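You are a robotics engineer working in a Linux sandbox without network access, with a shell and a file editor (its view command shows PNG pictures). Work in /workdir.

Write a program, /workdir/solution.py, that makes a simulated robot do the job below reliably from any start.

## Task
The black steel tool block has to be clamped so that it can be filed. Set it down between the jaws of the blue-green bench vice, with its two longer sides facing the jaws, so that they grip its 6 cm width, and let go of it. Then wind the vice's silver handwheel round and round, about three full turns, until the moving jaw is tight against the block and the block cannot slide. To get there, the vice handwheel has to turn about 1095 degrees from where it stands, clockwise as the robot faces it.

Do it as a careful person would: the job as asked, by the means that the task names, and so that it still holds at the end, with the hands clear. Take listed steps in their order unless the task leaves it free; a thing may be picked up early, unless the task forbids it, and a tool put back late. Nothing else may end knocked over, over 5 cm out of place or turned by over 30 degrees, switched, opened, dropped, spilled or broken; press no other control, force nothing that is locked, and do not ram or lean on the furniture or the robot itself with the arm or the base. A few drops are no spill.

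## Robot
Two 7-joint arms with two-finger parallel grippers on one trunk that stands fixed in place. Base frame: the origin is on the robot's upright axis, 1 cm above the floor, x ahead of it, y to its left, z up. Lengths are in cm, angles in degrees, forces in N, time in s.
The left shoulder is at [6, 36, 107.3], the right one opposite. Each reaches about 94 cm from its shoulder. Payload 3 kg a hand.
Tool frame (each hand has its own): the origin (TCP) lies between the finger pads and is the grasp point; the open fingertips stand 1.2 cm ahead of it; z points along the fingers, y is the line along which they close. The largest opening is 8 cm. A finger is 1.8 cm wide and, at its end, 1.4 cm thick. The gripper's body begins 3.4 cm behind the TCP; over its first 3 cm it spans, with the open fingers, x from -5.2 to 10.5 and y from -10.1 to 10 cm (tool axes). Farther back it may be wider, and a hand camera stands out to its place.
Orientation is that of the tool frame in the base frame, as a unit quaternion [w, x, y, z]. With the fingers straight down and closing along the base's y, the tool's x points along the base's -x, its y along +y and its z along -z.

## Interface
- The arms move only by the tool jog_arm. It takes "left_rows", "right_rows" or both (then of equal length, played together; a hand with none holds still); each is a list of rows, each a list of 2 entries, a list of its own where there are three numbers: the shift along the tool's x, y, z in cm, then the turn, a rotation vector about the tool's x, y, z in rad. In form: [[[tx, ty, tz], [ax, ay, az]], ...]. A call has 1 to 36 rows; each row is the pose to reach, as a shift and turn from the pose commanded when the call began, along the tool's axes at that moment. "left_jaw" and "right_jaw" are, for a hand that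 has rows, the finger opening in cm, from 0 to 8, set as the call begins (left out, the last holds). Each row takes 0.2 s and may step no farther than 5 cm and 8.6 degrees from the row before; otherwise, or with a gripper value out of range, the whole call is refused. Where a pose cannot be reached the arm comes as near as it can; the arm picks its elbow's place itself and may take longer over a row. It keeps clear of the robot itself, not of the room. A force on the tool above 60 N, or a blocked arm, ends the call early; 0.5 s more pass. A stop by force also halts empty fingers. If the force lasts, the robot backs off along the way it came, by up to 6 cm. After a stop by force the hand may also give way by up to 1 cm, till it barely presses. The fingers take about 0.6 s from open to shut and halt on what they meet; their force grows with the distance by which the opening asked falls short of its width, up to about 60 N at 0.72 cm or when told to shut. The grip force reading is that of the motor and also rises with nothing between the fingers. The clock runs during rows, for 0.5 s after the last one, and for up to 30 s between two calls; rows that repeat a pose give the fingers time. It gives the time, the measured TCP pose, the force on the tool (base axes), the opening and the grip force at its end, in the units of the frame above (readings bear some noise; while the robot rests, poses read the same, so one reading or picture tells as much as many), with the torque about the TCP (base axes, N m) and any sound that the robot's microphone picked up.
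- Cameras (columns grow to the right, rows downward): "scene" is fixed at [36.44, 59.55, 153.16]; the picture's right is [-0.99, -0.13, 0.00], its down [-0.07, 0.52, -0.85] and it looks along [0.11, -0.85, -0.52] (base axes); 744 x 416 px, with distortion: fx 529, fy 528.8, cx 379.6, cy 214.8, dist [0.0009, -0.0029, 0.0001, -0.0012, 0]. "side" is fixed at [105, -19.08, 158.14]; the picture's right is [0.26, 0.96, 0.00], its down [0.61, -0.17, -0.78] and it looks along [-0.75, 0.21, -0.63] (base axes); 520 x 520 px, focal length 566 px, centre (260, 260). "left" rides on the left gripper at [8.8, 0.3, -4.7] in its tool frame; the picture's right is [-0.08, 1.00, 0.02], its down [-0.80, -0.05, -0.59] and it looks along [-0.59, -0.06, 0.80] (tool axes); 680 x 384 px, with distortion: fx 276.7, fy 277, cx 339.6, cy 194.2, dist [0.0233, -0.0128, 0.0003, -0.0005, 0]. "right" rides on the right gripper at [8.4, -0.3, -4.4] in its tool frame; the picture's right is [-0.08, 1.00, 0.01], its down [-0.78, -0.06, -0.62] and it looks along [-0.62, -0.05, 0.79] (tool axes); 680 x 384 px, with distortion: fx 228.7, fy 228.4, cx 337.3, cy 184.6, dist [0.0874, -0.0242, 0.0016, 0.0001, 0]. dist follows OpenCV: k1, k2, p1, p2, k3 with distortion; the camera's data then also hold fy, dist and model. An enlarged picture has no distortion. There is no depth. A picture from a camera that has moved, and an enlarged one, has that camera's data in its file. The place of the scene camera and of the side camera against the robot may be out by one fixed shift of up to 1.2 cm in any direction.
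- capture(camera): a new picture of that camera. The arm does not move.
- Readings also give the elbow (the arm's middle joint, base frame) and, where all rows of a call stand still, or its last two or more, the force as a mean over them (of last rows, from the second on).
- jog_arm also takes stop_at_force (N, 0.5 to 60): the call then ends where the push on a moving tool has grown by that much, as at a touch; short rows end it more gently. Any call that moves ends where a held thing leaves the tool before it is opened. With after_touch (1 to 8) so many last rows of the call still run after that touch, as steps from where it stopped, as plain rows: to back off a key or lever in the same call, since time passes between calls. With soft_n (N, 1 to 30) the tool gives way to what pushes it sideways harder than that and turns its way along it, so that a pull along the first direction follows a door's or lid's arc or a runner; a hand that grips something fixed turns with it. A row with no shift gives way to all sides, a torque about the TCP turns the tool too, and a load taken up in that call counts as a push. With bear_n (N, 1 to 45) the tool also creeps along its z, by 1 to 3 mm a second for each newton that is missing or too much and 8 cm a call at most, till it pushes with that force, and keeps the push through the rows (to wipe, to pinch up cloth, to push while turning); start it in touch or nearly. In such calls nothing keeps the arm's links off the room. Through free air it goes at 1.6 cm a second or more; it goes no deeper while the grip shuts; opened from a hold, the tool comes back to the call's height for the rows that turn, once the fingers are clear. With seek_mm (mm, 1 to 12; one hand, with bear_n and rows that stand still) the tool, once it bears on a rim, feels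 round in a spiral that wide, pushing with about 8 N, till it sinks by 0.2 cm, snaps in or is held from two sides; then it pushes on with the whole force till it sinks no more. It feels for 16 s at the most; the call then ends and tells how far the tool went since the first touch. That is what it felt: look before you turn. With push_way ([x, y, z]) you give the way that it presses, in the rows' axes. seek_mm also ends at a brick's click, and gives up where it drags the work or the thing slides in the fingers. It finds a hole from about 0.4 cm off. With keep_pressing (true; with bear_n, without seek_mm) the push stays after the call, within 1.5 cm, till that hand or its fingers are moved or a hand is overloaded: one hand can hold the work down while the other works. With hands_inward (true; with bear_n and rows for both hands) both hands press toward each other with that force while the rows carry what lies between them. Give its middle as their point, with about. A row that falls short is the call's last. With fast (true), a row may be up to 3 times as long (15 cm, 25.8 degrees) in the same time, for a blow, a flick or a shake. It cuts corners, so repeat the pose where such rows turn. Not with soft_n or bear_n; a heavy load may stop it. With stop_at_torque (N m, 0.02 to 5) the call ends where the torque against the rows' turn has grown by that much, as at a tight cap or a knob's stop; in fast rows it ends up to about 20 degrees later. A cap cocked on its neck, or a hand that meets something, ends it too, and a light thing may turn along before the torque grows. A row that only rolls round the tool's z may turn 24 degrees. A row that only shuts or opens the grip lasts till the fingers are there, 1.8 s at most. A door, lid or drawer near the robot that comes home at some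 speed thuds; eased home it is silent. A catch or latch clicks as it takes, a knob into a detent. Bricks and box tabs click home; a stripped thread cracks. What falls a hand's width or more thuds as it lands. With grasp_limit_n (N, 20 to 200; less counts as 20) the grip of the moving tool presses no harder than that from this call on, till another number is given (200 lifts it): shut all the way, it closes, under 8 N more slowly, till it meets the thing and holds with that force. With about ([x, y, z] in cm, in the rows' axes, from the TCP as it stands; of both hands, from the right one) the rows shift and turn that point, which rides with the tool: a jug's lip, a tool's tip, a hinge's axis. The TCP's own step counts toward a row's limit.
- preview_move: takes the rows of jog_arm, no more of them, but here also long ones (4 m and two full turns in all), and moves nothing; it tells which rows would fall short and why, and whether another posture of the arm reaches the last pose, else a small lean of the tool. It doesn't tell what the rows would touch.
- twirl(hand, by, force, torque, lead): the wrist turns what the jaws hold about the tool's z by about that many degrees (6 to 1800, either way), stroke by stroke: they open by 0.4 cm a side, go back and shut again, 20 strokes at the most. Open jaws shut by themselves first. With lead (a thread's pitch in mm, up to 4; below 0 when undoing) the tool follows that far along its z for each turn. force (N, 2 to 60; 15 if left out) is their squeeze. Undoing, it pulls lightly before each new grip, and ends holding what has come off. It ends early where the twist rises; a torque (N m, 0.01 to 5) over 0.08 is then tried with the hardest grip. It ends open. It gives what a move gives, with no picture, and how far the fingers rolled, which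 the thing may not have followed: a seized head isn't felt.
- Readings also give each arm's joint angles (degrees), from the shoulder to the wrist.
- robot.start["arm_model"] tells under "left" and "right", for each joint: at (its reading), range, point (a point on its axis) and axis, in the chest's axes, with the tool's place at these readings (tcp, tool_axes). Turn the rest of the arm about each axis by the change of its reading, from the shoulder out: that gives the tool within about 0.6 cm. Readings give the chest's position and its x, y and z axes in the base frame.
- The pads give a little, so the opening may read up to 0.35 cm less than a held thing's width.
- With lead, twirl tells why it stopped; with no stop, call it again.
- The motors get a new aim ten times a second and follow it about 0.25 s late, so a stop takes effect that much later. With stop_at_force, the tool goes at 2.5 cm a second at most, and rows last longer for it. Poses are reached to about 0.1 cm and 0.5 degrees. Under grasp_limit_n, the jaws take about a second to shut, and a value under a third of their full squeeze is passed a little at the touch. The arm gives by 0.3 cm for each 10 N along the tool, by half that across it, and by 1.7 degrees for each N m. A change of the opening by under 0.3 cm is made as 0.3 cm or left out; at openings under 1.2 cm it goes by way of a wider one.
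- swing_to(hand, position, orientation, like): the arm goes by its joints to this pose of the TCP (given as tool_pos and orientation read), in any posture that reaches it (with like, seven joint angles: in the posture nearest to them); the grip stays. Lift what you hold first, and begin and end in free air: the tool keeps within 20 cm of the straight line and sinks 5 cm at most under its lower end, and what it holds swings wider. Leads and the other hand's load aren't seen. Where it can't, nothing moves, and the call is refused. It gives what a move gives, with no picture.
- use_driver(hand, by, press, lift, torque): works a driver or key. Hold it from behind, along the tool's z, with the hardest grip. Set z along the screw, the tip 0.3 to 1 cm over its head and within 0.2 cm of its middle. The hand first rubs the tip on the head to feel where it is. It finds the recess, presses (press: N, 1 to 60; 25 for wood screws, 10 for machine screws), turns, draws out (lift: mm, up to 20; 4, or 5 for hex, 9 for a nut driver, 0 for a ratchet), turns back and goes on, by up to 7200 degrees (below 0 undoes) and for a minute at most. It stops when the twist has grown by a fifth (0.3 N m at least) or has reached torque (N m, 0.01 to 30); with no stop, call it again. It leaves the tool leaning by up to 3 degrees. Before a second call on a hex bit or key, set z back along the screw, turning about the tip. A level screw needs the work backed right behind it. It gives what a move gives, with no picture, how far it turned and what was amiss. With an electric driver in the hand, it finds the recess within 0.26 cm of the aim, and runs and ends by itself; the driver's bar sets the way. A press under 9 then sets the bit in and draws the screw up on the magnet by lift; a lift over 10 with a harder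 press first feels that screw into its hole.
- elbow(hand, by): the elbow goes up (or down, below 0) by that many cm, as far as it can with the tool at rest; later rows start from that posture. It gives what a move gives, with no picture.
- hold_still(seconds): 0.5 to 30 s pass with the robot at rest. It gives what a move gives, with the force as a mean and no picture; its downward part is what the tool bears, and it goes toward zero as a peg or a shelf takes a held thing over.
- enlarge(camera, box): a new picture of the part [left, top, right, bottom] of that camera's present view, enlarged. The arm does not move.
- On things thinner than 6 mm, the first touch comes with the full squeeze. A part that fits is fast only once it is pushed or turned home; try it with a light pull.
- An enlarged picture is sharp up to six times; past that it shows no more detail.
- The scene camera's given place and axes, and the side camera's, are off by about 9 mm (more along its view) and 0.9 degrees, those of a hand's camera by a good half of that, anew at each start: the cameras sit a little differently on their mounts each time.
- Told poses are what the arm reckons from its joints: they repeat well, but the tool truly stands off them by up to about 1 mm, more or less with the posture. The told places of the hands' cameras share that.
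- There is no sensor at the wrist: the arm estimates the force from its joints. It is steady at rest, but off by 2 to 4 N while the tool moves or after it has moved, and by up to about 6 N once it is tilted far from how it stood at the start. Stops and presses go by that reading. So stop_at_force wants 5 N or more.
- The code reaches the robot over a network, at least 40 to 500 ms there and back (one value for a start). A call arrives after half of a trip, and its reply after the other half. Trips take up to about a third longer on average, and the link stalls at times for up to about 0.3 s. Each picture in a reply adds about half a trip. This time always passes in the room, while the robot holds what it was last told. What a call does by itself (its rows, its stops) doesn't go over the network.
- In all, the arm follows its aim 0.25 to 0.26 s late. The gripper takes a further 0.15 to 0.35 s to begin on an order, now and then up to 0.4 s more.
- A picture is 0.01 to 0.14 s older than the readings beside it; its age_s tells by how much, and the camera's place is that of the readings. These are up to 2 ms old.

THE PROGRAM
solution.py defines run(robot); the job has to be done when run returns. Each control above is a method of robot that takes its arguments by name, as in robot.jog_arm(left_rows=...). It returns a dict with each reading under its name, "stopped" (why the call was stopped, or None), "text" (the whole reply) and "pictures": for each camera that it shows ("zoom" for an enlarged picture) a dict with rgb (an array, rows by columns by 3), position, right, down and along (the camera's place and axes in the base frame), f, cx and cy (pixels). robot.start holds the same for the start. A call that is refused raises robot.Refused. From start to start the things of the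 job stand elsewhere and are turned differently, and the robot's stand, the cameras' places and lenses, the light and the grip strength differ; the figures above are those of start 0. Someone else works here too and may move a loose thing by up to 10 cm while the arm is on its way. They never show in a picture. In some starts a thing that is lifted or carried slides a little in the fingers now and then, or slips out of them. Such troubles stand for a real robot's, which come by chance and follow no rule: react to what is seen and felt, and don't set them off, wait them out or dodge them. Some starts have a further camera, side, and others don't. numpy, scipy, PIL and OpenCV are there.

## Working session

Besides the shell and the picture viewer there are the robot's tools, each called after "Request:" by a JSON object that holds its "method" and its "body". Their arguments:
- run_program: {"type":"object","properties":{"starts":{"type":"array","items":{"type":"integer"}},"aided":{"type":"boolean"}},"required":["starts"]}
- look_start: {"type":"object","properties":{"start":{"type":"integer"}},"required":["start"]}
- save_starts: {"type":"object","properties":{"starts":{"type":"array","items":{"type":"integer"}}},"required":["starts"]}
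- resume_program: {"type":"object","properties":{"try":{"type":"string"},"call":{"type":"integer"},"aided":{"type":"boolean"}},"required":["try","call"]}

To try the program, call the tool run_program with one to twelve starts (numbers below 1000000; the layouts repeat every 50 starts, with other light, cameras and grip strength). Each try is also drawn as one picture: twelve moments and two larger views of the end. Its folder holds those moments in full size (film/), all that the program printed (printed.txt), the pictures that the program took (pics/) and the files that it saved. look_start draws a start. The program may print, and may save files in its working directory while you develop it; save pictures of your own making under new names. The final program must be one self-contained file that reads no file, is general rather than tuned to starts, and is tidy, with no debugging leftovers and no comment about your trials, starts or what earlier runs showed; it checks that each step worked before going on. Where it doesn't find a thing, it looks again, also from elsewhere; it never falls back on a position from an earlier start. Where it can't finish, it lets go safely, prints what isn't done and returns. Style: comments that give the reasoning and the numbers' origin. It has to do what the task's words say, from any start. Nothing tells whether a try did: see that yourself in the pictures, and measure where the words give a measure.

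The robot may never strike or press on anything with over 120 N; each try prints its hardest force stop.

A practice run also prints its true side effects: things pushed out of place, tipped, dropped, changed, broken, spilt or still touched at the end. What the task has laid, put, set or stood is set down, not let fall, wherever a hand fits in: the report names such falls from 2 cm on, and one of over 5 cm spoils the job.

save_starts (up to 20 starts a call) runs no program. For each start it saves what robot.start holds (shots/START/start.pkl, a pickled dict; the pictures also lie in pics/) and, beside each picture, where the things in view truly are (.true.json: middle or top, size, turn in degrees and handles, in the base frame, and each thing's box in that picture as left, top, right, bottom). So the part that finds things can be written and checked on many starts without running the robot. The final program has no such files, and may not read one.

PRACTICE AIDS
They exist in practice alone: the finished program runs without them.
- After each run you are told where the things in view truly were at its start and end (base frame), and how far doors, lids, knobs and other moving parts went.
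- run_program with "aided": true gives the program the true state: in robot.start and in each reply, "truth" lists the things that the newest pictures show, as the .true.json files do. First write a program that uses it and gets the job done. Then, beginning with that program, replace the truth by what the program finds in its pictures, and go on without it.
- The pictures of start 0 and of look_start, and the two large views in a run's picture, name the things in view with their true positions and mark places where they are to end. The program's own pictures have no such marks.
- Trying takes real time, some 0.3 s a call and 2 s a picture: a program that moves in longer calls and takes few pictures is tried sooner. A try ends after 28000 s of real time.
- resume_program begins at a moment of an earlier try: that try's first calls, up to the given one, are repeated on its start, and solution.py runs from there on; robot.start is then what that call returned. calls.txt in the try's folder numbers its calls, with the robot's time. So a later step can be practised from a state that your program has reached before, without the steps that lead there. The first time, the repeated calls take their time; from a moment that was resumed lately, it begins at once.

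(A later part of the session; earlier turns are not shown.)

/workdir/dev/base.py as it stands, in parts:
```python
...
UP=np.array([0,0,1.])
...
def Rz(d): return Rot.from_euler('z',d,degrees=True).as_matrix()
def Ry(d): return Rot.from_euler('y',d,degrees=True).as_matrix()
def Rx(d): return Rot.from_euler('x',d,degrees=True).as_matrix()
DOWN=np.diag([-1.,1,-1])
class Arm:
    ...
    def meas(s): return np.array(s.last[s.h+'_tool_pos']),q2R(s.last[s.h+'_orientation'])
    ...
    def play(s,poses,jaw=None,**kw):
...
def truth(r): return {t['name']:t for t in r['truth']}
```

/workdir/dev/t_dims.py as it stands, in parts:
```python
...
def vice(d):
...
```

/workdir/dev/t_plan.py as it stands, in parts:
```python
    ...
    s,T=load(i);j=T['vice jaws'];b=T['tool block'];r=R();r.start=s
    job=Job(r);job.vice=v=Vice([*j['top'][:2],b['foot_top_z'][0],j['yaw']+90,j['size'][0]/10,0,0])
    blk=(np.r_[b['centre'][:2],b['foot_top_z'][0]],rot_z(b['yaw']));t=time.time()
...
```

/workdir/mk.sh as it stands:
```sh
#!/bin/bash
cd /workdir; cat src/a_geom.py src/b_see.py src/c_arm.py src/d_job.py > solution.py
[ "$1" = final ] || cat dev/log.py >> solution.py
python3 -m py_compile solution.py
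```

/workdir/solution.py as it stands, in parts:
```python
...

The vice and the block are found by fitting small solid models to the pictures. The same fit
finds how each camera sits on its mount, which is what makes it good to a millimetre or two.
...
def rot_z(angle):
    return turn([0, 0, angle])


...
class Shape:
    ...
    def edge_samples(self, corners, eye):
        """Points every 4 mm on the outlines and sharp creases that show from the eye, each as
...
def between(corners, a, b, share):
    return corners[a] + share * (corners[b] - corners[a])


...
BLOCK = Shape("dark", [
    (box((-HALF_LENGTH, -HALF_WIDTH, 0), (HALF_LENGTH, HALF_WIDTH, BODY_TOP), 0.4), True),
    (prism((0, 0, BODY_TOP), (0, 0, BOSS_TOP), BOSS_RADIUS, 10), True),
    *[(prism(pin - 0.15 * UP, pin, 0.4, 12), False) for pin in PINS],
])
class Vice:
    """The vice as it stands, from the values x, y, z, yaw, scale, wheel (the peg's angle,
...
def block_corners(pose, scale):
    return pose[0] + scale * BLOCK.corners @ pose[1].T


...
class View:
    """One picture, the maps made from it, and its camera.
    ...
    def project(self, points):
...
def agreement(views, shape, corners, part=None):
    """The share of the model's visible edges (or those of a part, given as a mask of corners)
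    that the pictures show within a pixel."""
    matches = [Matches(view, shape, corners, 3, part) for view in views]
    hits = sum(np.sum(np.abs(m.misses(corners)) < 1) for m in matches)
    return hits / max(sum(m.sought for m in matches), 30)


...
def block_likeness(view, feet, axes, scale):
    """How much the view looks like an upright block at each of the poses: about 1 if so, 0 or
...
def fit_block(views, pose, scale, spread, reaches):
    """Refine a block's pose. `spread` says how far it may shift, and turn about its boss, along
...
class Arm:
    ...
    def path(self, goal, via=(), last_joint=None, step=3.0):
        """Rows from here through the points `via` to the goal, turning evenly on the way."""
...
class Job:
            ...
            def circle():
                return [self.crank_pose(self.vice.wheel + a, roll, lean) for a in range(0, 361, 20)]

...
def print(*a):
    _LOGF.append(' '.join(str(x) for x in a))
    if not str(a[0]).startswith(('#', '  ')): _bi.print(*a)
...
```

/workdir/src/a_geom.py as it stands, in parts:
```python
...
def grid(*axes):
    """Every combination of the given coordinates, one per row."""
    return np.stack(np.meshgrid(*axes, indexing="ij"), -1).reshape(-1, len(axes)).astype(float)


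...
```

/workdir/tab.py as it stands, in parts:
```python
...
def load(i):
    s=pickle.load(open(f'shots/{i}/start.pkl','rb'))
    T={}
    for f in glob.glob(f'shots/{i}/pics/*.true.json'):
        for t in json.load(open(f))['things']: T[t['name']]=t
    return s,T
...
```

```bash
cd /workdir && for s in 1 2 9; do echo == $s; grep -E "plan_|stroke" runs/007_start$s/log.txt | grep -vE "move<stroke" | cut -c1-170 | tail -12; grep fit_vice runs/007_start$s/log.txt | tail -1; done
```

```text
== 1
#69 t123.3 grip<stroke l n1 p[45.66, -18.75, 88.73] F[1.4, 1.2, -0.6] w3.03/0.1 q[100, 41, -46, 113, -38, 19, 98]
#71 t126.3 grip<stroke l n1 p[45.65, -18.74, 88.71] F[1.4, 1.1, -0.6] w1.83/16.4 q[100, 41, -46, 113, -38, 19, 98]
#72 t130.1 stroke l n13 p[45.51, -22.47, 84.74] F[0.9, 7.1, 11.7] w1.84/17.4 q[96, 49, -42, 104, -34, 19, 99]
#73 t132.0 grip<stroke l n1 p[45.5, -22.47, 84.73] F[0.2, 1.0, -0.2] w3.04/0.0 q[96, 49, -42, 105, -34, 19, 99]
#75 t135.0 grip<stroke l n1 p[45.43, -22.43, 84.95] F[-1.2, 3.9, 1.7] w1.84/16.5 q[97, 49, -42, 105, -35, 19, 99]
#76 t138.3 stroke l n13 p[45.55, -19.65, 80.8] F[6.2, -11.2, 0.2] w1.82/16.2 q[100, 54, -46, 109, -32, 12, 101]
#77 t139.8 grip<stroke l n1 p[45.55, -19.66, 80.81] F[1.8, 0.2, 1.5] w3.02/0.1 q[100, 54, -46, 109, -32, 12, 100]
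#79 t142.6 grip<stroke l n1 p[45.55, -19.65, 80.8] F[1.9, 0.2, 1.5] w1.82/15.4 q[100, 54, -46, 109, -32, 12, 100]
#80 t145.9 stroke l n13 p[45.69, -15.8, 84.59] F[-2.4, 1.7, -9.4] w1.84/17.6 q[104, 48, -52, 118, -34, 9, 100]
#81 t148.4 grip<stroke l n1 p[45.7, -15.81, 84.61] F[2.1, -0.4, 0.1] w3.04/0.0 q[104, 48, -52, 118, -34, 9, 100]
#83 t151.4 grip<stroke l n1 p[45.78, -15.8, 84.22] F[-1.7, 5.1, 1.1] w1.85/16.0 q[104, 49, -52, 118, -34, 8, 100]
#84 t154.7 stroke l n13 p[45.68, -18.06, 88.56] F[5.2, -4.3, 5.6] w1.83/17.4 q[104, 44, -51, 116, -33, 14, 97] stopped in row 13 (left hand): the force on the tool change
    fit_vice [62.538, -20.176, 77.763, -3.334, 0.93, -0.316, -0.021]
== 2
#63 t131.8 grip<stroke r n1 p[45.18, 30.78, 97.93] F[1.7, 0.3, 0.8] w3.33/0.0 q[70, 34, -16, 101, -32, 2, 47]
#65 t135.2 grip<stroke r n1 p[45.16, 30.77, 97.25] F[1.5, 1.4, 2.1] w2.12/17.3 q[72, 35, -17, 101, -33, 2, 48]
#66 t138.9 stroke r n13 p[47.5, 28.57, 102.27] F[-5.2, 10.2, 4.2] w2.09/20.7 q[63, 29, -9, 103, -30, 4, 39]
#67 t141.3 grip<stroke r n1 p[47.53, 28.55, 102.3] F[1.5, 1.5, 0.8] w3.38/0.1 q[62, 29, -9, 103, -30, 4, 39]
#69 t144.9 grip<stroke r n1 p[47.52, 28.56, 102.28] F[1.5, 1.5, 0.8] w2.09/18.5 q[63, 29, -9, 103, -30, 4, 39]
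#70 t148.6 stroke r n13 p[50.72, 25.49, 97.91] F[0.7, -0.9, 11.3] w2.12/19.8 q[60, 32, -10, 105, -30, -2, 38]
#71 t150.5 grip<stroke r n1 p[50.71, 25.49, 97.89] F[1.4, 0.3, 1.5] w3.33/0.0 q[60, 32, -10, 105, -30, -2, 38]
#73 t153.8 grip<stroke r n1 p[50.74, 25.48, 98.13] F[0.5, 1.4, 1.4] w2.12/17.6 q[60, 32, -11, 105, -30, -1, 38]
#74 t157.7 stroke r n13 p[48.61, 27.52, 92.87] F[9.9, -9.0, -2.2] w2.09/20.9 q[69, 39, -18, 103, -29, -5, 43]
#75 t159.7 grip<stroke r n1 p[48.61, 27.52, 92.88] F[2.4, -1.5, 1.7] w3.38/0.0 q[69, 39, -18, 103, -29, -5, 43]
#77 t162.8 grip<stroke r n1 p[48.6, 27.52, 92.87] F[2.4, -1.4, 1.7] w2.09/17.7 q[69, 39, -18, 103, -29, -5, 43]
#78 t166.3 stroke r n13 p[45.09, 30.68, 95.18] F[1.7, 0.5, 1.3] w0.95/17.5 q[70, 37, -15, 101, -27, 1, 41] stopped in row 12 (right hand): the force on the tool changed b
    fit_vice [61.608, 42.355, 89.815, 46.307, 1.073, -0.85, -0.036]
== 9
    plan_carry ['left', 8, 0, True]
    plan_winding [['left', 0, 45], ['left', 30, 45], ['right', -30, 45], ['left', 0, 60]]
#38 t70.0 grip<stroke l n1 p[45.67, -7.44, 102.93] F[-2.5, -5.3, 0.7] w3.31/0.0 q[32, 4, 22, 128, -66, 43, 108]
#40 t72.7 grip<stroke l n1 p[45.67, -7.46, 103.15] F[-3.6, -5.1, 0.4] w2.13/16.7 q[32, 4, 22, 128, -66, 43, 108]
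#41 t73.7 stroke l n1 p[45.67, -7.46, 103.15] F[-3.4, -5.2, 0.5] w2.13/16.8 q[32, 4, 22, 128, -66, 43, 108]
#42 t74.9 grip<stroke l n1 p[45.67, -7.46, 103.15] F[-3.7, -4.6, 0.3] w3.34/0.1 q[32, 4, 22, 128, -66, 43, 108]
#44 t77.7 grip<stroke l n1 p[45.67, -7.46, 103.15] F[-3.6, -5.0, 0.4] w2.13/16.3 q[32, 4, 22, 128, -66, 43, 108]
#45 t81.2 stroke l n13 p[46.06, -11.26, 99.36] F[-1.5, 1.6, 14.7] w2.13/17.1 q[35, 13, 23, 121, -71, 47, 113]
#46 t82.9 grip<stroke l n1 p[46.05, -11.27, 99.36] F[-1.7, -4.6, 0.4] w3.31/0.0 q[35, 13, 23, 121, -71, 47, 113]
#48 t85.7 grip<stroke l n1 p[46.01, -11.27, 99.55] F[-3.3, 0.1, 0.4] w2.13/16.4 q[35, 13, 23, 121, -70, 47, 112]
#49 t88.6 stroke l n13 p[45.94, -10.2, 95.51] F[-3.5, -0.7, -1.1] w2.13/17.8 q[35, 16, 22, 123, -76, 45, 118] stopped in row 10 (left hand): the force on the tool changed
    fit_vice [65.286, -5.768, 91.351, 5.006, 1.07, -0.249, -0.034]
```

```bash
cd /workdir && grep -A40 plan_winding runs/007_start7/log.txt | cut -c1-330 | grep -v capture; sed -n 14,28p runs/007_start3/log.txt | cut -c1-200
```

```text
    plan_winding [['left', -90, 45], ['left', -60, 45], ['left', -30, 60], ['left', -60, 60]]
#38 t63.1 travel<park<take_over r n8 p[37.92, -44.4, 142.26] F[0.4, -0.4, 0.6] w8.01/0.0 q[0, -28, -8, 92, -4, 116, 5]
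#40 t67.8 travel<take_over<reach_peg l n19 p[23.22, -44.96, 114.1] F[0.0, -1.7, -1.6] w8.01/0.0 q[63, 36, 21, 72, -18, 40, 10]
    fit_vice [35.028, -66.287, 90.614, -49.083, 1.073, -0.396, -0.016]
#43 t70.8 travel<take_over<reach_peg l n5 p[21.15, -47.24, 115.03] F[-0.7, -0.8, -0.9] w8.01/0.1 q[74, 45, 14, 50, -22, 58, 26]
    fit_vice [35.029, -66.288, 90.613, -49.07, 1.073, -0.52, -0.019]
#46 t75.6 travel<take_over<reach_peg l n14 p[32.97, -44.17, 111.94] F[-1.9, -3.6, -3.1] w8.01/0.1 q[42, 55, 47, 54, 1, 54, -59]
    fit_vice [35.034, -66.29, 90.614, -49.027, 1.074, -0.441, -0.023]
#49 t82.4 travel<reach_peg l n23 p[27.9, -46.41, 102.31] F[-4.3, -2.3, -3.4] w8.01/0.1 q[30, 100, 96, 85, 3, -20, -14]
    fit_vice [35.033, -66.299, 90.605, -48.942, 1.076, -0.624, -0.023]
#51 preview can_follow<reach_peg left hand would fall short: row 1, 2, 3, 4, 5, 6, 7, 8, 9, 10, 11, 12, 13, 14, 15, 16, 17, 18, 19 (row 1: the arm would meet the other arm; short by 2.7 cm and 0.0 degrees; no clear posture reaches the last pose from here; it does with the tool turned by [-11.
#53 t86.2 travel<reach_peg l n6 p[27.07, -47.0, 106.16] F[-3.7, -3.2, -2.1] w8.01/0.0 q[45, 56, 54, 80, 38, -13, -11]
    fit_vice [35.023, -66.306, 90.618, -48.937, 1.076, -0.727, -0.022]
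#55 preview can_follow<reach_peg left hand would fall short: row 1, 2, 3, 4, 5, 6, 7, 8, 9, 10, 11, 17, 18, 19 (row 1: the arm would meet the other arm; short by 3.8 cm and 0.0 degrees; no clear posture reaches the last pose from here; it does with the tool turned by [-6.0, 5.0, -13.0] degree
#57 t90.1 travel<reach_peg l n7 p[24.48, -48.43, 108.87] F[-1.5, -1.3, -1.4] w8.01/0.1 q[79, 43, -2, 67, 19, 30, 24]
    fit_vice [35.019, -66.306, 90.614, -48.97, 1.076, -0.561, -0.023]
#59 preview can_follow<reach_peg left hand would fall short: row 1, 2, 3, 4, 5, 6, 7, 8, 9, 10, 11, 12, 18, 19 (row 1: the arm would meet the other arm; short by 2.8 cm and 0.0 degrees; no clear posture reaches the last pose from here; it does with the tool turned by [-23.0, 15.0, -13.0] degr
#61 t93.9 travel<reach_peg l n6 p[26.68, -46.58, 106.12] F[-1.7, -2.4, -3.3] w8.01/0.1 q[50, 46, 38, 78, 54, 13, -15]
    fit_vice [35.014, -66.311, 90.613, -48.991, 1.077, -0.541, -0.023]
#63 preview can_follow<reach_peg left hand would fall short: row 1, 2, 3, 4, 5, 6, 7, 8, 9, 10, 19 (row 1: the arm would meet the other arm; short by 0.5 cm and 0.0 degrees; no clear posture reaches the last pose from here; it does with the tool turned by [-13.0, 6.0, -4.0] degrees about the 
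#65 t97.7 travel<reach_peg l n6 p[27.39, -45.89, 102.34] F[-4.1, -4.4, -3.8] w8.01/0.0 q[30, 69, 68, 77, 83, 18, -57]
    fit_vice [35.007, -66.312, 90.606, -49.016, 1.076, -0.578, -0.023]
#67 preview can_follow<reach_peg left hand would fall short: row 2, 3, 4, 5, 6, 7 (row 2: the arm would meet the other arm; short by 0.9 cm and 0.0 degrees; another posture of the arm reaches the last pose)
Not done: the vice is not wound tight, because no hand can follow the handwheel's peg.
    fit_vice [71.515, -4.156, 90.347, 6.601, 1.058, 0.084, -0.024]
#13 t33.3 travel<pick_up l n14 p[68.71, 17.07, 105.69] F[1.0, -0.9, -0.5] w8.0/0.0 q[12, 14, 6, 106, -8, 49, 26]
#14 capture look<pick_up left TRUE block [68.8, 17.1, 93.5] -35.0 0 wheel 0.0
    spot_block [[[68.67, 17.2, 90.35], 'yaw148.0 tilt0.0'], np.float32(0.82079226)]
    fit_block [[68.83, 17.12, 90.32], 'yaw-34.9 tilt0.0']
#15 t36.8 move<pick_up l n4 p[68.78, 17.12, 99.71] F[-0.2, 0.8, 0.6] w6.19/0.0 q[11, 18, 6, 110, -8, 42, 24]
#16 capture look<pick_up left TRUE block [68.8, 17.1, 93.5] -35.0 0 wheel 0.0
    block_shows True
    fit_block [[68.82, 17.1, 90.38], 'yaw-34.9 tilt0.1']
#17 t39.5 move<pick_up l n8 p[68.78, 17.1, 95.71] F[2.0, -0.1, -0.9] w6.19/0.1 q[12, 21, 6, 111, -9, 37, 25]
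#18 capture look<pick_up left TRUE block [68.8, 17.1, 93.5] -35.0 0 wheel 0.0
    block_shows False
Looking again: the block is no longer under the hand.
#19 t40.7 grip<let_go l n1 p[68.79, 17.1, 95.73] F[2.1, -0.1, -1.1] w6.19/0.0 q[12, 21, 6, 111, -9, 37, 25]
#20 t42.8 move<let_go l n7 p[68.77, 17.12, 109.37] F[-1.0, -0.9, -1.0] w6.19/0.1 q[11, 12, 7, 103, -6, 54, 22]
```

```bash
cd /workdir && for s in 1 2 9; do grep "stroke.*stopped" runs/007_start$s/log.txt | cut -c90-900; done; grep -E "^#(7[3-9])" runs/007_start2/log.txt | cut -c1-150; tail -5 runs/007_start9/log.txt | cut -c1-150; tail -4 runs/007_start9/calls.txt | cut -c1-300; cat dev/base.py
```

```text
51, 116, -33, 14, 97] stopped in row 13 (left hand): the force on the tool changed by as much as was asked; the commanded pose now lies on the row's line, as far along as the tool got
 101, -27, 1, 41] stopped in row 12 (right hand): the force on the tool changed by as much as was asked; the commanded pose now lies on the row's line, as far along as the tool got
, 123, -76, 45, 118] stopped in row 10 (left hand): the force on the tool changed by as much as was asked; the commanded pose now lies on the row's line, as far along as the tool got
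#73 t153.8 grip<stroke r n1 p[50.74, 25.48, 98.13] F[0.5, 1.4, 1.4] w2.12/17.6 q[60, 32, -11, 105, -30, -1, 38]
#74 t157.7 stroke r n13 p[48.61, 27.52, 92.87] F[9.9, -9.0, -2.2] w2.09/20.9 q[69, 39, -18, 103, -29, -5, 43]
#75 t159.7 grip<stroke r n1 p[48.61, 27.52, 92.88] F[2.4, -1.5, 1.7] w3.38/0.0 q[69, 39, -18, 103, -29, -5, 43]
#76 t160.8 move<stroke r n1 p[48.6, 27.53, 92.87] F[2.4, -1.5, 1.7] w3.38/0.1 q[69, 39, -18, 103, -29, -5, 43]
#77 t162.8 grip<stroke r n1 p[48.6, 27.52, 92.87] F[2.4, -1.4, 1.7] w2.09/17.7 q[69, 39, -18, 103, -29, -5, 43]
#78 t166.3 stroke r n13 p[45.09, 30.68, 95.18] F[1.7, 0.5, 1.3] w0.95/17.5 q[70, 37, -15, 101, -27, 1, 41] stopped in row 12 (right hand): the force o
#50 t89.5 move l n1 p[45.95, -10.2, 95.51] F[-3.4, -0.5, -1.1] w2.13/17.3 q[35, 16, 22, 123, -76, 45, 118]
#51 t91.2 grip l n1 p[45.95, -10.21, 95.52] F[-0.9, -5.3, 1.1] w4.52/0.0 q[35, 16, 22, 123, -76, 45, 118]
#52 t93.1 move l n6 p[45.89, -10.36, 105.94] F[-1.3, -4.2, -0.7] w4.52/0.1 q[34, 5, 24, 121, -62, 47, 103]
#53 capture look left TRUE block [65.4, -5.7, 100.5] -85.0 0 wheel 134.5
The block is clamped in the vice.
50 89.5 s jog_arm
51 91.2 s jog_arm
52 93.1 s jog_arm
53 93.2 s capture
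import numpy as np, cv2, pickle
from scipy.spatial.transform import Rotation as Rot
UP=np.array([0,0,1.])
def q2R(q): return Rot.from_quat([q[1],q[2],q[3],q[0]]).as_matrix()
def R2q(R):
    q=Rot.from_matrix(R).as_quat(); return [float(q[3]),float(q[0]),float(q[1]),float(q[2])]
def Rz(d): return Rot.from_euler('z',d,degrees=True).as_matrix()
def Ry(d): return Rot.from_euler('y',d,degrees=True).as_matrix()
def Rx(d): return Rot.from_euler('x',d,degrees=True).as_matrix()
DOWN=np.diag([-1.,1,-1])
class Arm:
    def __init__(s,robot,h):
        s.r=robot;s.h=h;s.last=robot.start
        s.p,s.R=s.meas()
    def meas(s): return np.array(s.last[s.h+'_tool_pos']),q2R(s.last[s.h+'_orientation'])
    def rows(s,poses):
        return [[(s.R.T@(p-s.p)).tolist(),Rot.from_matrix(s.R.T@R).as_rotvec().tolist()] for p,R in poses]
    def play(s,poses,jaw=None,**kw):
        for i in range(0,len(poses),36):
            ch=poses[i:i+36]
            a={s.h+'_rows':s.rows(ch)}
            if jaw is not None:a[s.h+'_jaw']=jaw
            s.last=s.r.jog_arm(**a,**kw)
            odd=[(k,v) for k,v in s.last.items() if 'reach' in k]
            if s.last['stopped'] or odd:
                print('STOP',s.last['stopped'],odd); s.p,s.R=s.meas(); return s.last
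            s.p,s.R=ch[-1]
        return s.last
    def line(s,p,R=None,step=4,ang=8):
        R=s.R if R is None else R;p=np.array(p,float)
        rv=Rot.from_matrix(s.R.T@R).as_rotvec()
        n=int(max(1,np.ceil(np.linalg.norm(p-s.p)/step),np.ceil(np.degrees(np.linalg.norm(rv))/ang)))
        return [(s.p+(p-s.p)*k/n,s.R@Rot.from_rotvec(rv*k/n).as_matrix()) for k in range(1,n+1)]
    def go(s,p,R=None,step=4,ang=8,hold=0,**kw):
        l=s.line(p,R,step,ang)
        return s.play(l+l[-1:]*hold,**kw)
    def show(s,tag=''):
        l=s.last;h=s.h
        p,R=s.meas()
        print(tag,'t',l['t'],'pos',l[h+'_tool_pos'],'err',np.round(p-s.p,2),round(np.degrees(Rot.from_matrix(R.T@s.R).magnitude()),1),'F',l[h+'_force'],'M',l[h+'_moment'],'w',l[h+'_gripper_width'],l[h+'_gripper_force'],'q',l[h+'_joint angles'])
def truth(r): return {t['name']:t for t in r['truth']}
```

```bash
cd /workdir && cat > dev/exp_head.py <<'E'
import numpy as np
class V:
    def __init__(s,v): s.o=np.array(v[:3]); s.R=Rz(v[3]); s.s=v[4]
    def pose(s,wheel,roll=0,lean=45,off=(0,0),along=-18.4):
        ac=Rx(wheel)@(3.6*UP)+Rx(roll)@np.array([0,off[0],off[1]])
        return s.o+s.s*s.R@(ac+[along,0,7.3]), s.R@Rx(roll)@Ry(lean-90)@DOWN
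    def rel(s,p): return (p-s.o)@s.R-s.s*np.array([-18.4,0,7.3])
def rep(a,v,tag,robot=None):
    p,R=a.meas(); l=a.last; h=a.h; q=v.rel(p)
    w=None
    if robot: w=truth(robot.capture(camera=h)).get('vice handwheel',{}).get('now')
    extra='' if w is None else f"true {w} pegoff {np.round((q-v.s*Rx(w)@(3.6*UP))[1:],2)}"
    print(tag,f"ang {np.degrees(np.arctan2(-q[1],q[2]))%360:.1f} r {np.hypot(q[1],q[2]):.2f} err",np.round((p-a.p)@v.R,2),'F',np.round(np.array(l[h+'_force'])@v.R,0),'w',l[h+'_gripper_width'],l[h+'_gripper_force'],extra)
E
cat dev/base.py dev/exp_head.py > solution.py; cat >> solution.py <<'E'
def run(robot):
    v=V([65.286, -5.768, 91.351, 5.006, 1.07]); a=Arm(robot,'left')
    off=lambda into: -np.radians(13-max(90-into-55,0))
    a.p,a.R=v.pose(90,off=(0,off(0)))
    rep(a,v,'start',robot)
    for k in range(1,14):
        into=k*90/13
        a.play([v.pose(90+into,off=(0,off(into)))])
        rep(a,v,f'{90+into:.0f}',robot)
        if a.last['stopped']: break
E
```

```text
(no output)
```

Request:
{"method": "resume_program", "body": {"try": "007_start9", "call": 48, "aided": true}}

```text
start 9: the program ran to its end; ended at 104 s after 27 calls; force stops 0; side effects: vice screw is still touched; picture: runs/008_start9/film.png
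truly, at the start (base frame, cm): tool block middle [55.6, 6.1, 94.5], turned 1.0 degrees; vice jaws top [65.3, -5.8, 97.3], turned -85.0 degrees; vice handwheel middle [49.1, -7.2, 99.5], turned to -0.0 degrees (shut 0.0, open 360.0); oilstone middle [56.4, 28.3, 92.5], turned -111.0 degrees; wire brush middle [69.7, 23.6, 93.4], turned -73.0 degrees; vice jaw middle [59.1, -6.3, 99.1], slid to -0.0 (shut -1.6, open 2.7); wire wheel brush middle [80.1, 49.1, 108.4], turned to 0.0 degrees (shut 0.0, open 360.0); burred hub middle [51.9, 49.3, 94.1], turned 119.0 degrees; blast cabinet door middle [59.3, -58.0, 115.3], turned to 0.0 degrees (shut 0.0, open 110.0)
truly, at the end (base frame, cm): tool block middle [65.4, -5.7, 100.5], turned -85.0 degrees; vice jaws top [65.3, -5.8, 97.3], turned -85.0 degrees; vice handwheel middle [49.1, -7.2, 98.7], turned to 173.2 degrees (shut 0.0, open 360.0); vice jaw middle [59.4, -6.3, 99.1], slid to 0.31 (shut -1.6, open 2.7); wire brush middle [69.7, 23.6, 93.4], turned -73.0 degrees; oilstone middle [56.4, 28.3, 92.5], turned -111.0 degrees; finishing bench right drawer middle [71.5, 15.1, 77.9], slid to 0.0 (shut 0.0, open 39.7)
truly, parts that move: vice handwheel turns from 0 (shut) to 360 (open) degrees: -0 at the start, -0.2 to 173.2 on the way, 173.2 at the end; vice jaw slides from -16 (shut) to 27 (open) mm: -0 at the start, -0 to 3.1 on the way, 3.1 at the end; wire wheel brush turns from 0 (shut) to 360 (open) degrees: 0 at the start, 0 to 0 on the way, 0 at the end; blast cabinet door turns from 0 (shut) to 110 (open) degrees: 0 at the start, 0 to 0 on the way, 0 at the end; finishing bench right drawer slides from 0 (shut) to 397 (open) mm: 0 at the start, 0 to 0 on the way, 0 at the end
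start ang 84.4 r 3.85 err [ 0.01  0.02 -0.03] F [-3.  0.  0.] w 2.13 16.0 true 83.4 pegoff [-0.   -0.06]
97 ang 84.5 r 3.85 err [ 0.01 -0.01  0.55] F [-2. -1. 11.] w 2.13 16.7 true 83.4 pegoff [-0.   -0.07]
104 ang 93.2 r 3.83 err [ 0.01 -0.08  0.56] F [-1. -2. 13.] w 2.13 17.2 true 90.5 pegoff [ 0.03 -0.18]
111 ang 102.7 r 3.91 err [ 0.02 -0.21  0.48] F [ 1. -8. 12.] w 2.13 16.1 true 98.0 pegoff [ 0.   -0.33]
118 ang 109.4 r 3.95 err [ 0.02 -0.32  0.58] F [  0. -10.  12.] w 2.13 17.7 true 103.5 pegoff [ 0.02 -0.41]
125 ang 116.8 r 4.06 err [ 0.02 -0.45  0.59] F [ -0. -14.  10.] w 2.13 18.2 true 110.0 pegoff [ 0.   -0.51]
132 ang 124.8 r 4.16 err [ 0.02 -0.54  0.43] F [  1. -17.   6.] w 2.13 18.0 true 116.9 pegoff [ 0.02 -0.63]
138 ang 132.0 r 4.30 err [ 0.01 -0.64  0.24] F [  2. -22.   2.] w 2.09 16.2 true 123.5 pegoff [ 0.02 -0.76]
145 ang 137.4 r 4.44 err [ 0.01 -0.82  0.14] F [  3. -27.   0.] w 2.13 17.7 true 128.4 pegoff [ 0.01 -0.88]
152 ang 145.0 r 4.59 err [ 0.04 -0.85 -0.11] F [  4. -30.  -1.] w 2.13 17.6 true 136.1 pegoff [ 0.03 -0.99]
159 ang 153.6 r 4.82 err [ 0.01 -0.78 -0.47] F [  4. -28.  -6.] w 2.09 15.5 true 146.3 pegoff [-0.01 -1.11]
166 ang 161.2 r 5.01 err [ 0.01 -0.69 -0.76] F [  2. -26. -13.] w 2.05 16.0 true 154.7 pegoff [ 0.04 -1.26]
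173 ang 168.8 r 5.16 err [-0.03 -0.54 -1.  ] F [  3. -25. -18.] w 2.01 16.5 true 164.2 pegoff [ 0.04 -1.36]
180 ang 175.6 r 5.36 err [-0.03 -0.41 -1.25] F [  0. -21. -19.] w 1.86 16.2 true 173.2 pegoff [ 0.04 -1.52]
```

```bash
cd /workdir && cat dev/base.py dev/exp_head.py > solution.py; cat >> solution.py <<'E'
def run(robot):
    v=V([65.286, -5.768, 91.351, 5.006, 1.07]); a=Arm(robot,'left')
    a.p,a.R=v.pose(90,off=(0,np.radians(22)))
    def h(th,k):
        t=th-180*(k//2); sg=1 if (k//2)%2==0 else -1
        return sg*np.radians(30-abs(t-45) if k%2==0 else 135-t)
    ends=[105,165,285,345,465]
    w=83.4
    for k,e in enumerate(ends):
        P=lambda th: v.pose(th,off=(0,h(th,k)))
        a.play([(a.p,a.R)],jaw=3.3); a.play([P(w)]); a.play([P(w)],jaw=0,grasp_limit_n=20)
        rep(a,v,f'grip {w:.0f}')
        angs=np.linspace(w,e+7,int((e+7-w)/7)+2)[1:]
        for i in range(0,len(angs),4):
            a.play([P(t) for t in angs[i:i+4]],stop_at_force=35)
            rep(a,v,f'{angs[i:i+4][-1]:.0f}',robot)
            if a.last['stopped']: return
        c=np.arange(w-10,e+20,.5); w=c[np.argmin([np.linalg.norm(P(t)[0]-a.meas()[0]) for t in c])]
E
ls runs/007_start3/pics | head -30 | tr '\n' ' '; grep plan_carry runs/007_start3/log.txt runs/007_start31/log.txt | head -3;  grep -m3 -B3 "shows False" runs/007_start31/log.txt | cut -c1-150 | head -8
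python3 - <<'E'
import cv2,glob,numpy as np
a=sorted(glob.glob('/workdir/runs/007_start3/pics/01[4-8]_*.png'));b=sorted(glob.glob('/workdir/runs/007_start31/pics/01[2-8]_*.png'))
print(a,b)
cv2.imwrite('/workdir/pics/m.png',np.vstack([np.hstack([cv2.imread(x) for x in a[-2:]]),np.hstack([cv2.imread(x) for x in b[-2:]])]))
E
```

```text
000_left.json 000_left.png 000_right.json 000_right.png 000_scene.json 000_scene.png 000_side.json 000_side.png 007_left.json 007_left.png 010_left.json 010_left.png 014_left.json 014_left.png 017_left.json 017_left.png 020_left.json 020_left.png 022_left.json 022_left.png 026_scene.json 026_scene.png 027_right.json 027_right.png 028_left.json 028_left.png 029_side.json 029_side.png 032_left.json 032_left.png runs/007_start3/log.txt:    plan_carry ['left', 1, -12, True]
runs/007_start3/log.txt:    plan_carry ['left', 1, -12, True]
runs/007_start3/log.txt:    plan_carry ['left', 1, -12, True]
    fit_block [[75.25, 16.95, 87.33], 'yaw-153.0 tilt0.1']
#15 t36.9 move<pick_up l n4 p[75.23, 16.93, 96.68] F[1.2, -0.3, 0.9] w6.1/0.0 q[11, 42, 12, 72, -22, 75, -54]
#16 capture look<pick_up left TRUE block [75.2, 17.1, 90.3] -153.0 0 wheel 0.0
    block_shows False
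--
    fit_block [[75.27, 16.94, 87.34], 'yaw-153.0 tilt0.1']
#26 t46.3 move<pick_up l n4 p[75.22, 16.88, 96.71] F[0.9, -0.3, -0.1] w6.1/0.0 q[11, 42, 12, 72, -21, 75, -54]
#27 capture look<pick_up left TRUE block [75.2, 17.1, 90.3] -153.0 0 wheel 0.0
['/workdir/runs/007_start3/pics/014_left.png', '/workdir/runs/007_start3/pics/017_left.png'] ['/workdir/runs/007_start31/pics/014_left.png', '/workdir/runs/007_start31/pics/017_left.png']
```

Request:
{"method": "resume_program", "body": {"try": "007_start9", "call": 48, "aided": true}}

```text
start 9: the program ran to its end; ended at 143 s after 51 calls; force stops 0; side effects: vice screw is still touched; picture: runs/009_start9/film.png
truly, at the start (base frame, cm): tool block middle [55.6, 6.1, 94.5], turned 1.0 degrees; vice jaws top [65.3, -5.8, 97.3], turned -85.0 degrees; vice handwheel middle [49.1, -7.2, 99.5], turned to -0.0 degrees (shut 0.0, open 360.0); oilstone middle [56.4, 28.3, 92.5], turned -111.0 degrees; wire brush middle [69.7, 23.6, 93.4], turned -73.0 degrees; vice jaw middle [59.1, -6.3, 99.1], slid to -0.0 (shut -1.6, open 2.7); wire wheel brush middle [80.1, 49.1, 108.4], turned to 0.0 degrees (shut 0.0, open 360.0); burred hub middle [51.9, 49.3, 94.1], turned 119.0 degrees; blast cabinet door middle [59.3, -58.0, 115.3], turned to 0.0 degrees (shut 0.0, open 110.0)
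truly, at the end (base frame, cm): tool block middle [65.4, -5.7, 100.5], turned -85.0 degrees; vice jaws top [65.3, -5.8, 97.3], turned -85.0 degrees; vice handwheel middle [49.1, -7.6, 99.0], turned to 464.0 degrees (shut 0.0, open 360.0); vice jaw middle [59.9, -6.2, 99.1], slid to 0.82 (shut -1.6, open 2.7); wire brush middle [69.7, 23.6, 93.4], turned -73.0 degrees; oilstone middle [56.4, 28.3, 92.5], turned -111.0 degrees; finishing bench right drawer middle [71.5, 15.1, 77.9], slid to 0.0 (shut 0.0, open 39.7)
truly, parts that move: vice handwheel turns from 0 (shut) to 360 (open) degrees: -0 at the start, -0 to 464 on the way, 464 at the end; vice jaw slides from -16 (shut) to 27 (open) mm: -0 at the start, -0 to 8.2 on the way, 8.2 at the end; wire wheel brush turns from 0 (shut) to 360 (open) degrees: 0 at the start, 0 to 0 on the way, 0 at the end; blast cabinet door turns from 0 (shut) to 110 (open) degrees: 0 at the start, 0 to 0 on the way, 0 at the end; finishing bench right drawer slides from 0 (shut) to 397 (open) mm: 0 at the start, 0 to 0 on the way, 0 at the end
grip 83 ang 86.9 r 3.82 err [ 0.01  0.02 -0.08] F [-2. -3. -1.] w 2.13 15.9 
106 ang 108.0 r 3.98 err [-0.   -0.09  0.43] F [-4. -1. 10.] w 2.09 16.3 true 100.2 pegoff [ 0.   -0.55]
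112 ang 111.9 r 4.01 err [ 0.   -0.15  0.64] F [-4. -3. 15.] w 2.13 17.1 true 103.9 pegoff [ 0.02 -0.57]
grip 104 ang 96.9 r 3.75 err [-0.01  0.   -0.07] F [-4. -4.  1.] w 2.13 16.7 
131 ang 122.2 r 3.79 err [-0.01 -0.32  0.46] F [ -1. -10.  11.] w 2.09 16.5 true 123.6 pegoff [0.   0.11]
158 ang 152.0 r 4.13 err [-0.04 -0.52  0.38] F [ -2. -16.   8.] w 2.13 18.0 true 149.3 pegoff [ 0.03 -0.33]
172 ang 166.8 r 4.39 err [-0.08 -0.46  0.23] F [ -0. -14.   4.] w 2.13 17.6 true 165.1 pegoff [-0.01 -0.55]
grip 165 ang 162.8 r 3.35 err [ 0.04  0.01 -0.05] F [-1. -5.  0.] w 2.13 17.0 
192 ang 184.5 r 3.68 err [ 0.01 -0.49  0.04] F [  1. -17.   0.] w 2.13 17.9 true 184.1 pegoff [0.01 0.17]
218 ang 208.0 r 4.11 err [-0.   -0.46 -0.18] F [  0. -15.  -2.] w 2.13 17.2 true 210.3 pegoff [-0.01 -0.31]
245 ang 234.2 r 4.02 err [-0.03 -0.24 -0.55] F [ -1. -12. -10.] w 2.09 16.7 true 237.6 pegoff [ 0.01 -0.29]
272 ang 264.8 r 3.86 err [-0.03 -0.01 -0.8 ] F [ -2.  -8. -17.] w 2.13 17.9 true 263.5 pegoff [0.02 0.08]
292 ang 292.1 r 3.99 err [-0.03  0.12 -0.64] F [ -5.  -3. -15.] w 2.13 17.8 true 285.9 pegoff [-0.01  0.44]
grip 284 ang 274.8 r 3.70 err [-0.04 -0.05 -0.08] F [-2. -6. -0.] w 2.13 16.6 
311 ang 301.6 r 3.64 err [-0.02  0.21 -0.57] F [ -7.  -0. -13.] w 2.13 17.4 true 306.7 pegoff [ 0.01 -0.39]
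338 ang 333.3 r 3.89 err [ 0.04  0.34 -0.54] F [ -4.   4. -14.] w 2.13 17.6 true 333.3 pegoff [0.02 0.04]
352 ang 348.6 r 4.14 err [ 0.11  0.28 -0.45] F [ -5.   3. -12.] w 2.09 15.8 true 347.7 pegoff [-0.    0.29]
grip 346 ang 343.7 r 3.21 err [-0.03 -0.04 -0.11] F [-3. -3. -1.] w 2.09 16.3 
372 ang 7.5 r 3.51 err [-0.    0.37 -0.24] F [-7.  8. -2.] w 2.13 17.5 true 366.8 pegoff [ 0.   -0.35]
399 ang 30.9 r 3.94 err [-0.01  0.4  -0.06] F [-6.  9.  3.] w 2.09 16.5 true 391.6 pegoff [-0.   0.1]
426 ang 56.2 r 3.91 err [0.01 0.26 0.41] F [-4.  4. 11.] w 2.09 16.9 true 418.0 pegoff [0.02 0.14]
452 ang 87.6 r 3.82 err [0.01 0.03 0.62] F [-4.  1. 14.] w 2.13 18.3 true 444.7 pegoff [ 0.02 -0.2 ]
472 ang 111.1 r 4.01 err [ 0.   -0.17  0.69] F [-2. -5. 15.] w 2.13 17.4 true 464.0 pegoff [-0.   -0.51]
```

View /workdir/pics/m.png

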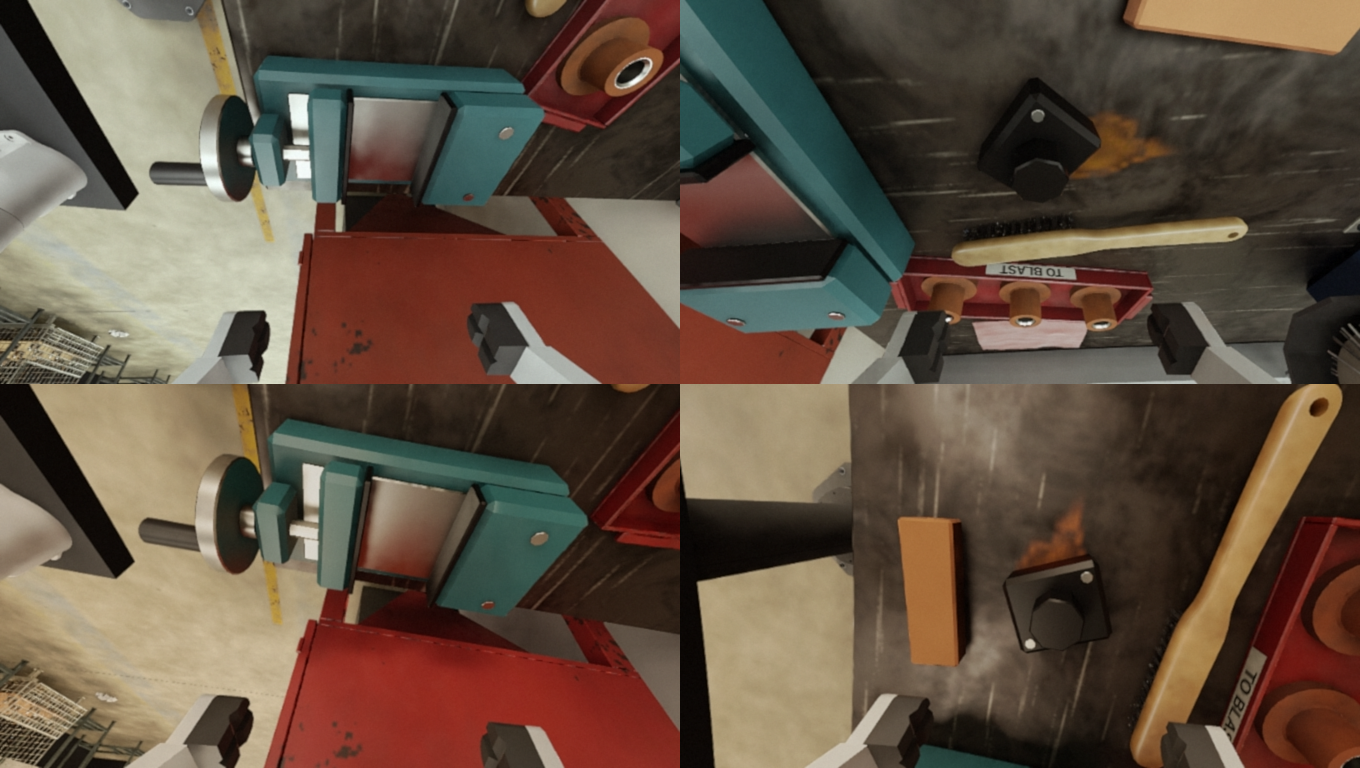

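```bash
cd /workdir && ./mk.sh final && cp solution.py sol_clean.py && cat > dev/rec.py <<'E'
import sys,pickle,glob; sys.path.insert(0,'/workdir')
src=''.join(open(f'/workdir/src/{n}.py').read() for n in ('a_geom','b_see','c_arm','d_job')); exec(src)
def views_of(run):
    out=[]
    for n,st,cam,rep,mounts,vv,arm in pickle.load(open(f'/workdir/runs/{run}/rec.pkl','rb')):
        v=View(cam,rep['pictures'][cam],mounts[cam],arm); v.n=n; v.st=st; v.rgb=np.array(rep['pictures'][cam]['rgb'],np.uint8); v.vice=None if vv is None else Vice(vv); v.arm=arm
        v.T={t['name']:t for t in rep.get('truth',[])}; out.append(v)
    return out
def true_block(v):
    b=v.T.get('tool block')
    return None if b is None else (np.array([*b['centre'][:2],b['foot_top_z'][0]]),rot_z(b['yaw']))
def draw(v,shape=None,corners=None,gamma=0.7):
    im=(255*(v.rgb[...,::-1]/255.)**gamma).astype(np.uint8).copy()
    if shape is not None:
        for p in v.project(between(corners,*shape.edge_samples(corners,v.eye))): cv2.circle(im,tuple(int(round(x)) for x in p),1,(0,255,0),-1)
    cv2.putText(im,f'{v.n} {v.st[:30]}',(5,15),0,.5,(0,255,255),1)
    return im
def sheet(ims,cols=2,path='/workdir/pics/m.png',k=1):
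    ims=[cv2.resize(i,(int(680*k),int(384*k)),interpolation=cv2.INTER_AREA) for i in ims]; ims+=[ims[0]*0]*(-len(ims)%cols)
    cv2.imwrite(path,np.vstack([np.hstack(ims[i:i+cols]) for i in range(0,len(ims),cols)]))
E
OMP_NUM_THREADS=1 python3 - <<'E'
exec(open('/workdir/dev/rec.py').read())
ims=[]
for s in (1,2,3,7,9,31):
    vs=[v for v in views_of(f'007_start{s}') if 'pick_up' in v.st or 'carry' in v.st][:4]
    for i,v in enumerate(vs):
        b=true_block(v); sc=v.vice.scale
        b=fit_block([v],b,sc,[1,1,.1,.2,.2,8],(5,3,2))
        off=(b[0]+[1.5,1,0],b[1])
        print(s,v.n,v.st,'like %.2f agree %.2f | off like %.2f agree %.2f'%(block_likeness(v,b[0][None],b[1][None],sc)[0],agreement([v],BLOCK,block_corners(b,sc)),block_likeness(v,off[0][None],b[1][None],sc)[0],agreement([v],BLOCK,block_corners(off,sc))))
        if s in (3,31) and i in (1,2): ims.append(draw(v,BLOCK,block_corners(b,sc)))
sheet(ims)
E
grep -hE "grip<pick_up|look<carry|plan_carry" -A1 runs/007_start{1,2,7,9}/log.txt | grep -vE "travel|--" | cut -c1-130
```

```text
1 14 look<pick_up like 0.72 agree 0.79 | off like 0.22 agree 0.35
1 16 look<pick_up like 0.64 agree 0.84 | off like 0.16 agree 0.44
1 18 look<pick_up like 0.69 agree 0.72 | off like 0.11 agree 0.39
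1 23 look<carry like 0.00 agree 0.88 | off like 0.00 agree 0.41
2 12 look<pick_up like 0.76 agree 0.80 | off like 0.13 agree 0.25
2 14 look<pick_up like 0.72 agree 0.79 | off like 0.02 agree 0.23
2 16 look<pick_up like 0.73 agree 0.72 | off like -0.03 agree 0.28
2 21 look<carry like 0.73 agree 0.79 | off like -0.00 agree 0.19
3 14 look<pick_up like 0.83 agree 0.80 | off like 0.03 agree 0.28
3 16 look<pick_up like 0.72 agree 0.83 | off like -0.11 agree 0.26
3 18 look<pick_up like 0.16 agree 0.80 | off like -0.24 agree 0.15
3 27 look<pick_up like 0.83 agree 0.79 | off like 0.03 agree 0.27
7 12 look<pick_up like 0.81 agree 0.85 | off like 0.10 agree 0.42
7 14 look<pick_up like 0.83 agree 0.73 | off like 0.18 agree 0.42
7 16 look<pick_up like 0.74 agree 0.72 | off like 0.17 agree 0.57
7 21 look<carry like 0.00 agree 0.80 | off like -0.09 agree 0.29
9 14 look<pick_up like 0.60 agree 0.83 | off like -0.05 agree 0.21
9 16 look<pick_up like 0.63 agree 0.77 | off like -0.13 agree 0.19
9 18 look<pick_up like 0.54 agree 0.78 | off like 0.02 agree 0.13
9 23 look<carry like 0.50 agree 0.91 | off like -0.04 agree 0.16
31 14 look<pick_up like 0.61 agree 0.85 | off like -0.20 agree 0.18
31 16 look<pick_up like 0.16 agree 0.85 | off like -0.02 agree 0.13
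31 25 look<pick_up like 0.59 agree 0.87 | off like -0.19 agree 0.17
31 27 look<pick_up like 0.16 agree 0.84 | off like 0.02 agree 0.15
    plan_carry ['right', 2, 0, True]
#19 t41.1 grip<pick_up r n1 p[53.95, -3.15, 82.64] F[-2.0, 0.7, 0.3] w3.13/53.6 q[25, 28, 9, 120, -7, 32, 2]
#20 t43.2 move<carry r n7 p[53.92, -3.2, 91.83] F[-1.3, 1.0, -12.2] w3.12/52.6 q[24, 17, 11, 120, -4, 43, 0]
#23 capture look<carry right TRUE block [62.5, -20.2, 89.9] 88.0 0 wheel 0.0
    fit_block [[62.59, -20.16, 87.13], 'yaw-92.4 tilt0.3']
    plan_carry ['left', 5, 0, False]
#17 t44.1 grip<pick_up l n1 p[50.58, 55.78, 95.04] F[2.0, -1.2, 1.4] w3.83/35.0 q[-2, 0, -22, 138, 0, 42, -18]
#18 t46.6 move<carry l n8 p[50.64, 55.78, 105.75] F[0.9, -1.0, -10.0] w3.83/35.2 q[-2, -10, -21, 131, -4, 58, -14]
#21 capture look<carry left TRUE block [61.5, 42.4, 103.7] -44.0 0 wheel 0.0
    fit_block [[61.59, 42.3, 100.55], 'yaw136.6 tilt0.2']
    plan_carry ['right', 1, 15, True]
#17 t37.4 grip<pick_up r n1 p[43.17, -42.55, 95.97] F[1.7, 0.7, 1.2] w3.81/44.0 q[8, -12, -16, 147, -8, 59, -8]
#18 t39.7 move<carry r n8 p[43.29, -42.59, 106.74] F[0.5, -0.6, -8.5] w3.81/44.4 q[7, -21, -14, 138, -8, 77, -8]
#21 capture look<carry right TRUE block [34.9, -66.3, 104.7] -139.0 0 wheel -0.0
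    fit_block [[34.96, -66.35, 101.33], 'yaw-138.7 tilt0.2']
    plan_carry ['left', 8, 0, True]
#19 t40.7 grip<pick_up l n1 p[55.6, 6.1, 96.52] F[-2.4, -0.7, 0.7] w3.61/54.7 q[10, 13, 22, 119, -6, 49, -36]
#20 t43.0 move<carry l n8 p[55.59, 6.05, 107.16] F[-0.6, -0.8, -5.7] w3.61/54.9 q[10, 6, 22, 112, -2, 63, -38]
#23 capture look<carry left TRUE block [65.4, -5.7, 105.2] -85.0 0 wheel -0.0
    fit_block [[65.3, -5.75, 101.92], 'yaw-85.2 tilt0.5']
```

View /workdir/pics/m.png

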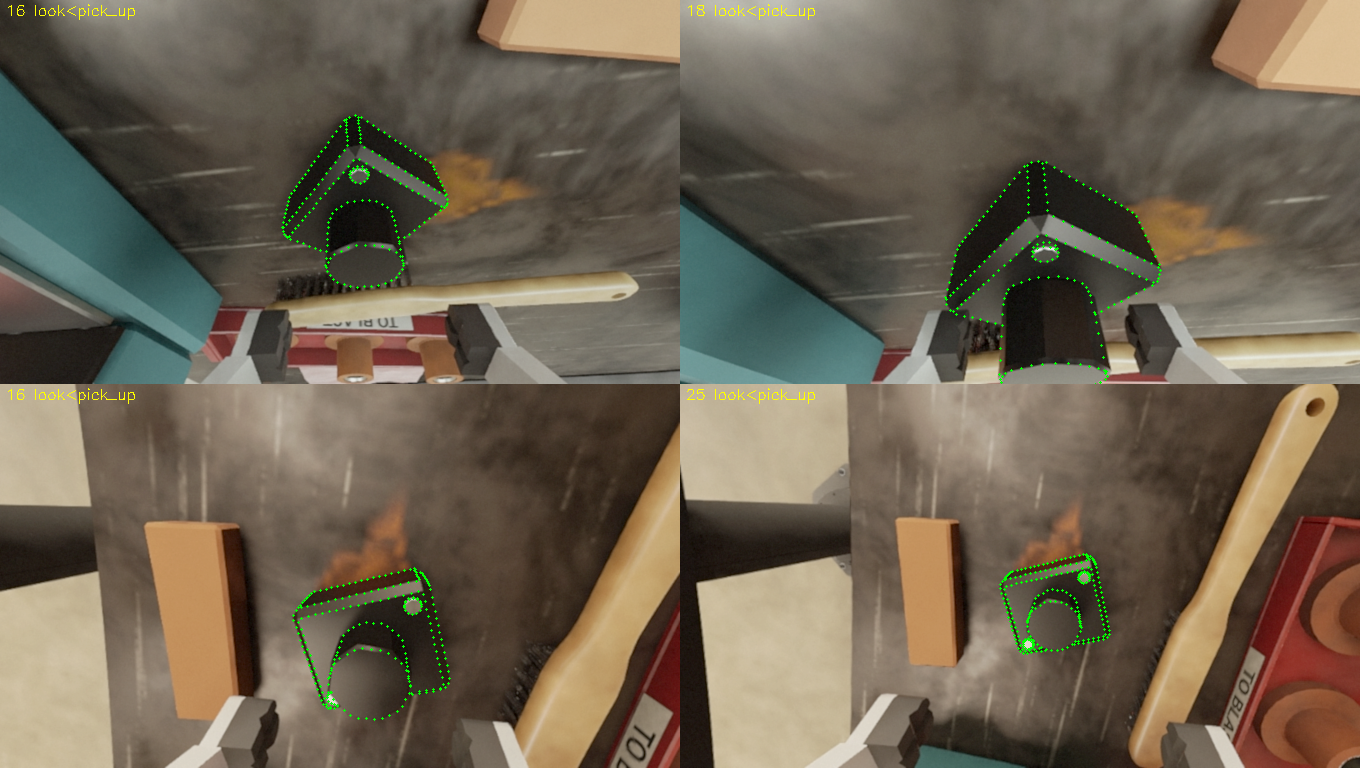

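```bash
cd /workdir && OMP_NUM_THREADS=1 python3 - <<'E'
exec(open('/workdir/dev/rec.py').read())
ims=[]
for s in (1,2,3,31):
    vs=[v for v in views_of(f'007_start{s}') if 'pick_up' in v.st][:2]
    for v in vs:
        b=true_block(v); sc=v.vice.scale
        b=fit_block([v],b,sc,[1,1,.1,.2,.2,8],(5,3,2))
        g=np.linspace(-2.5,2.5,300)
        px=v.project(b[0]+sc*grid(g,g,[6.0])@b[1].T).reshape(300,300,2).transpose(1,0,2).astype(np.float32)
        im=cv2.remap(v.rgb,px[...,0].copy(),px[...,1].copy(),cv2.INTER_CUBIC)
        im=(255*np.clip(im/130.,0,1)**.6).astype(np.uint8)[...,::-1].copy()
        for a in range(0,360,45): cv2.circle(im,(int(150+108*np.cos(np.radians(a))),int(150+108*np.sin(np.radians(a)))),2,(0,255,0),-1)
        ims.append(im)
cv2.imwrite('/workdir/pics/m.png',np.vstack([np.hstack(ims[::2]),np.hstack(ims[1::2])]))
E
```

```text
(no output)
```

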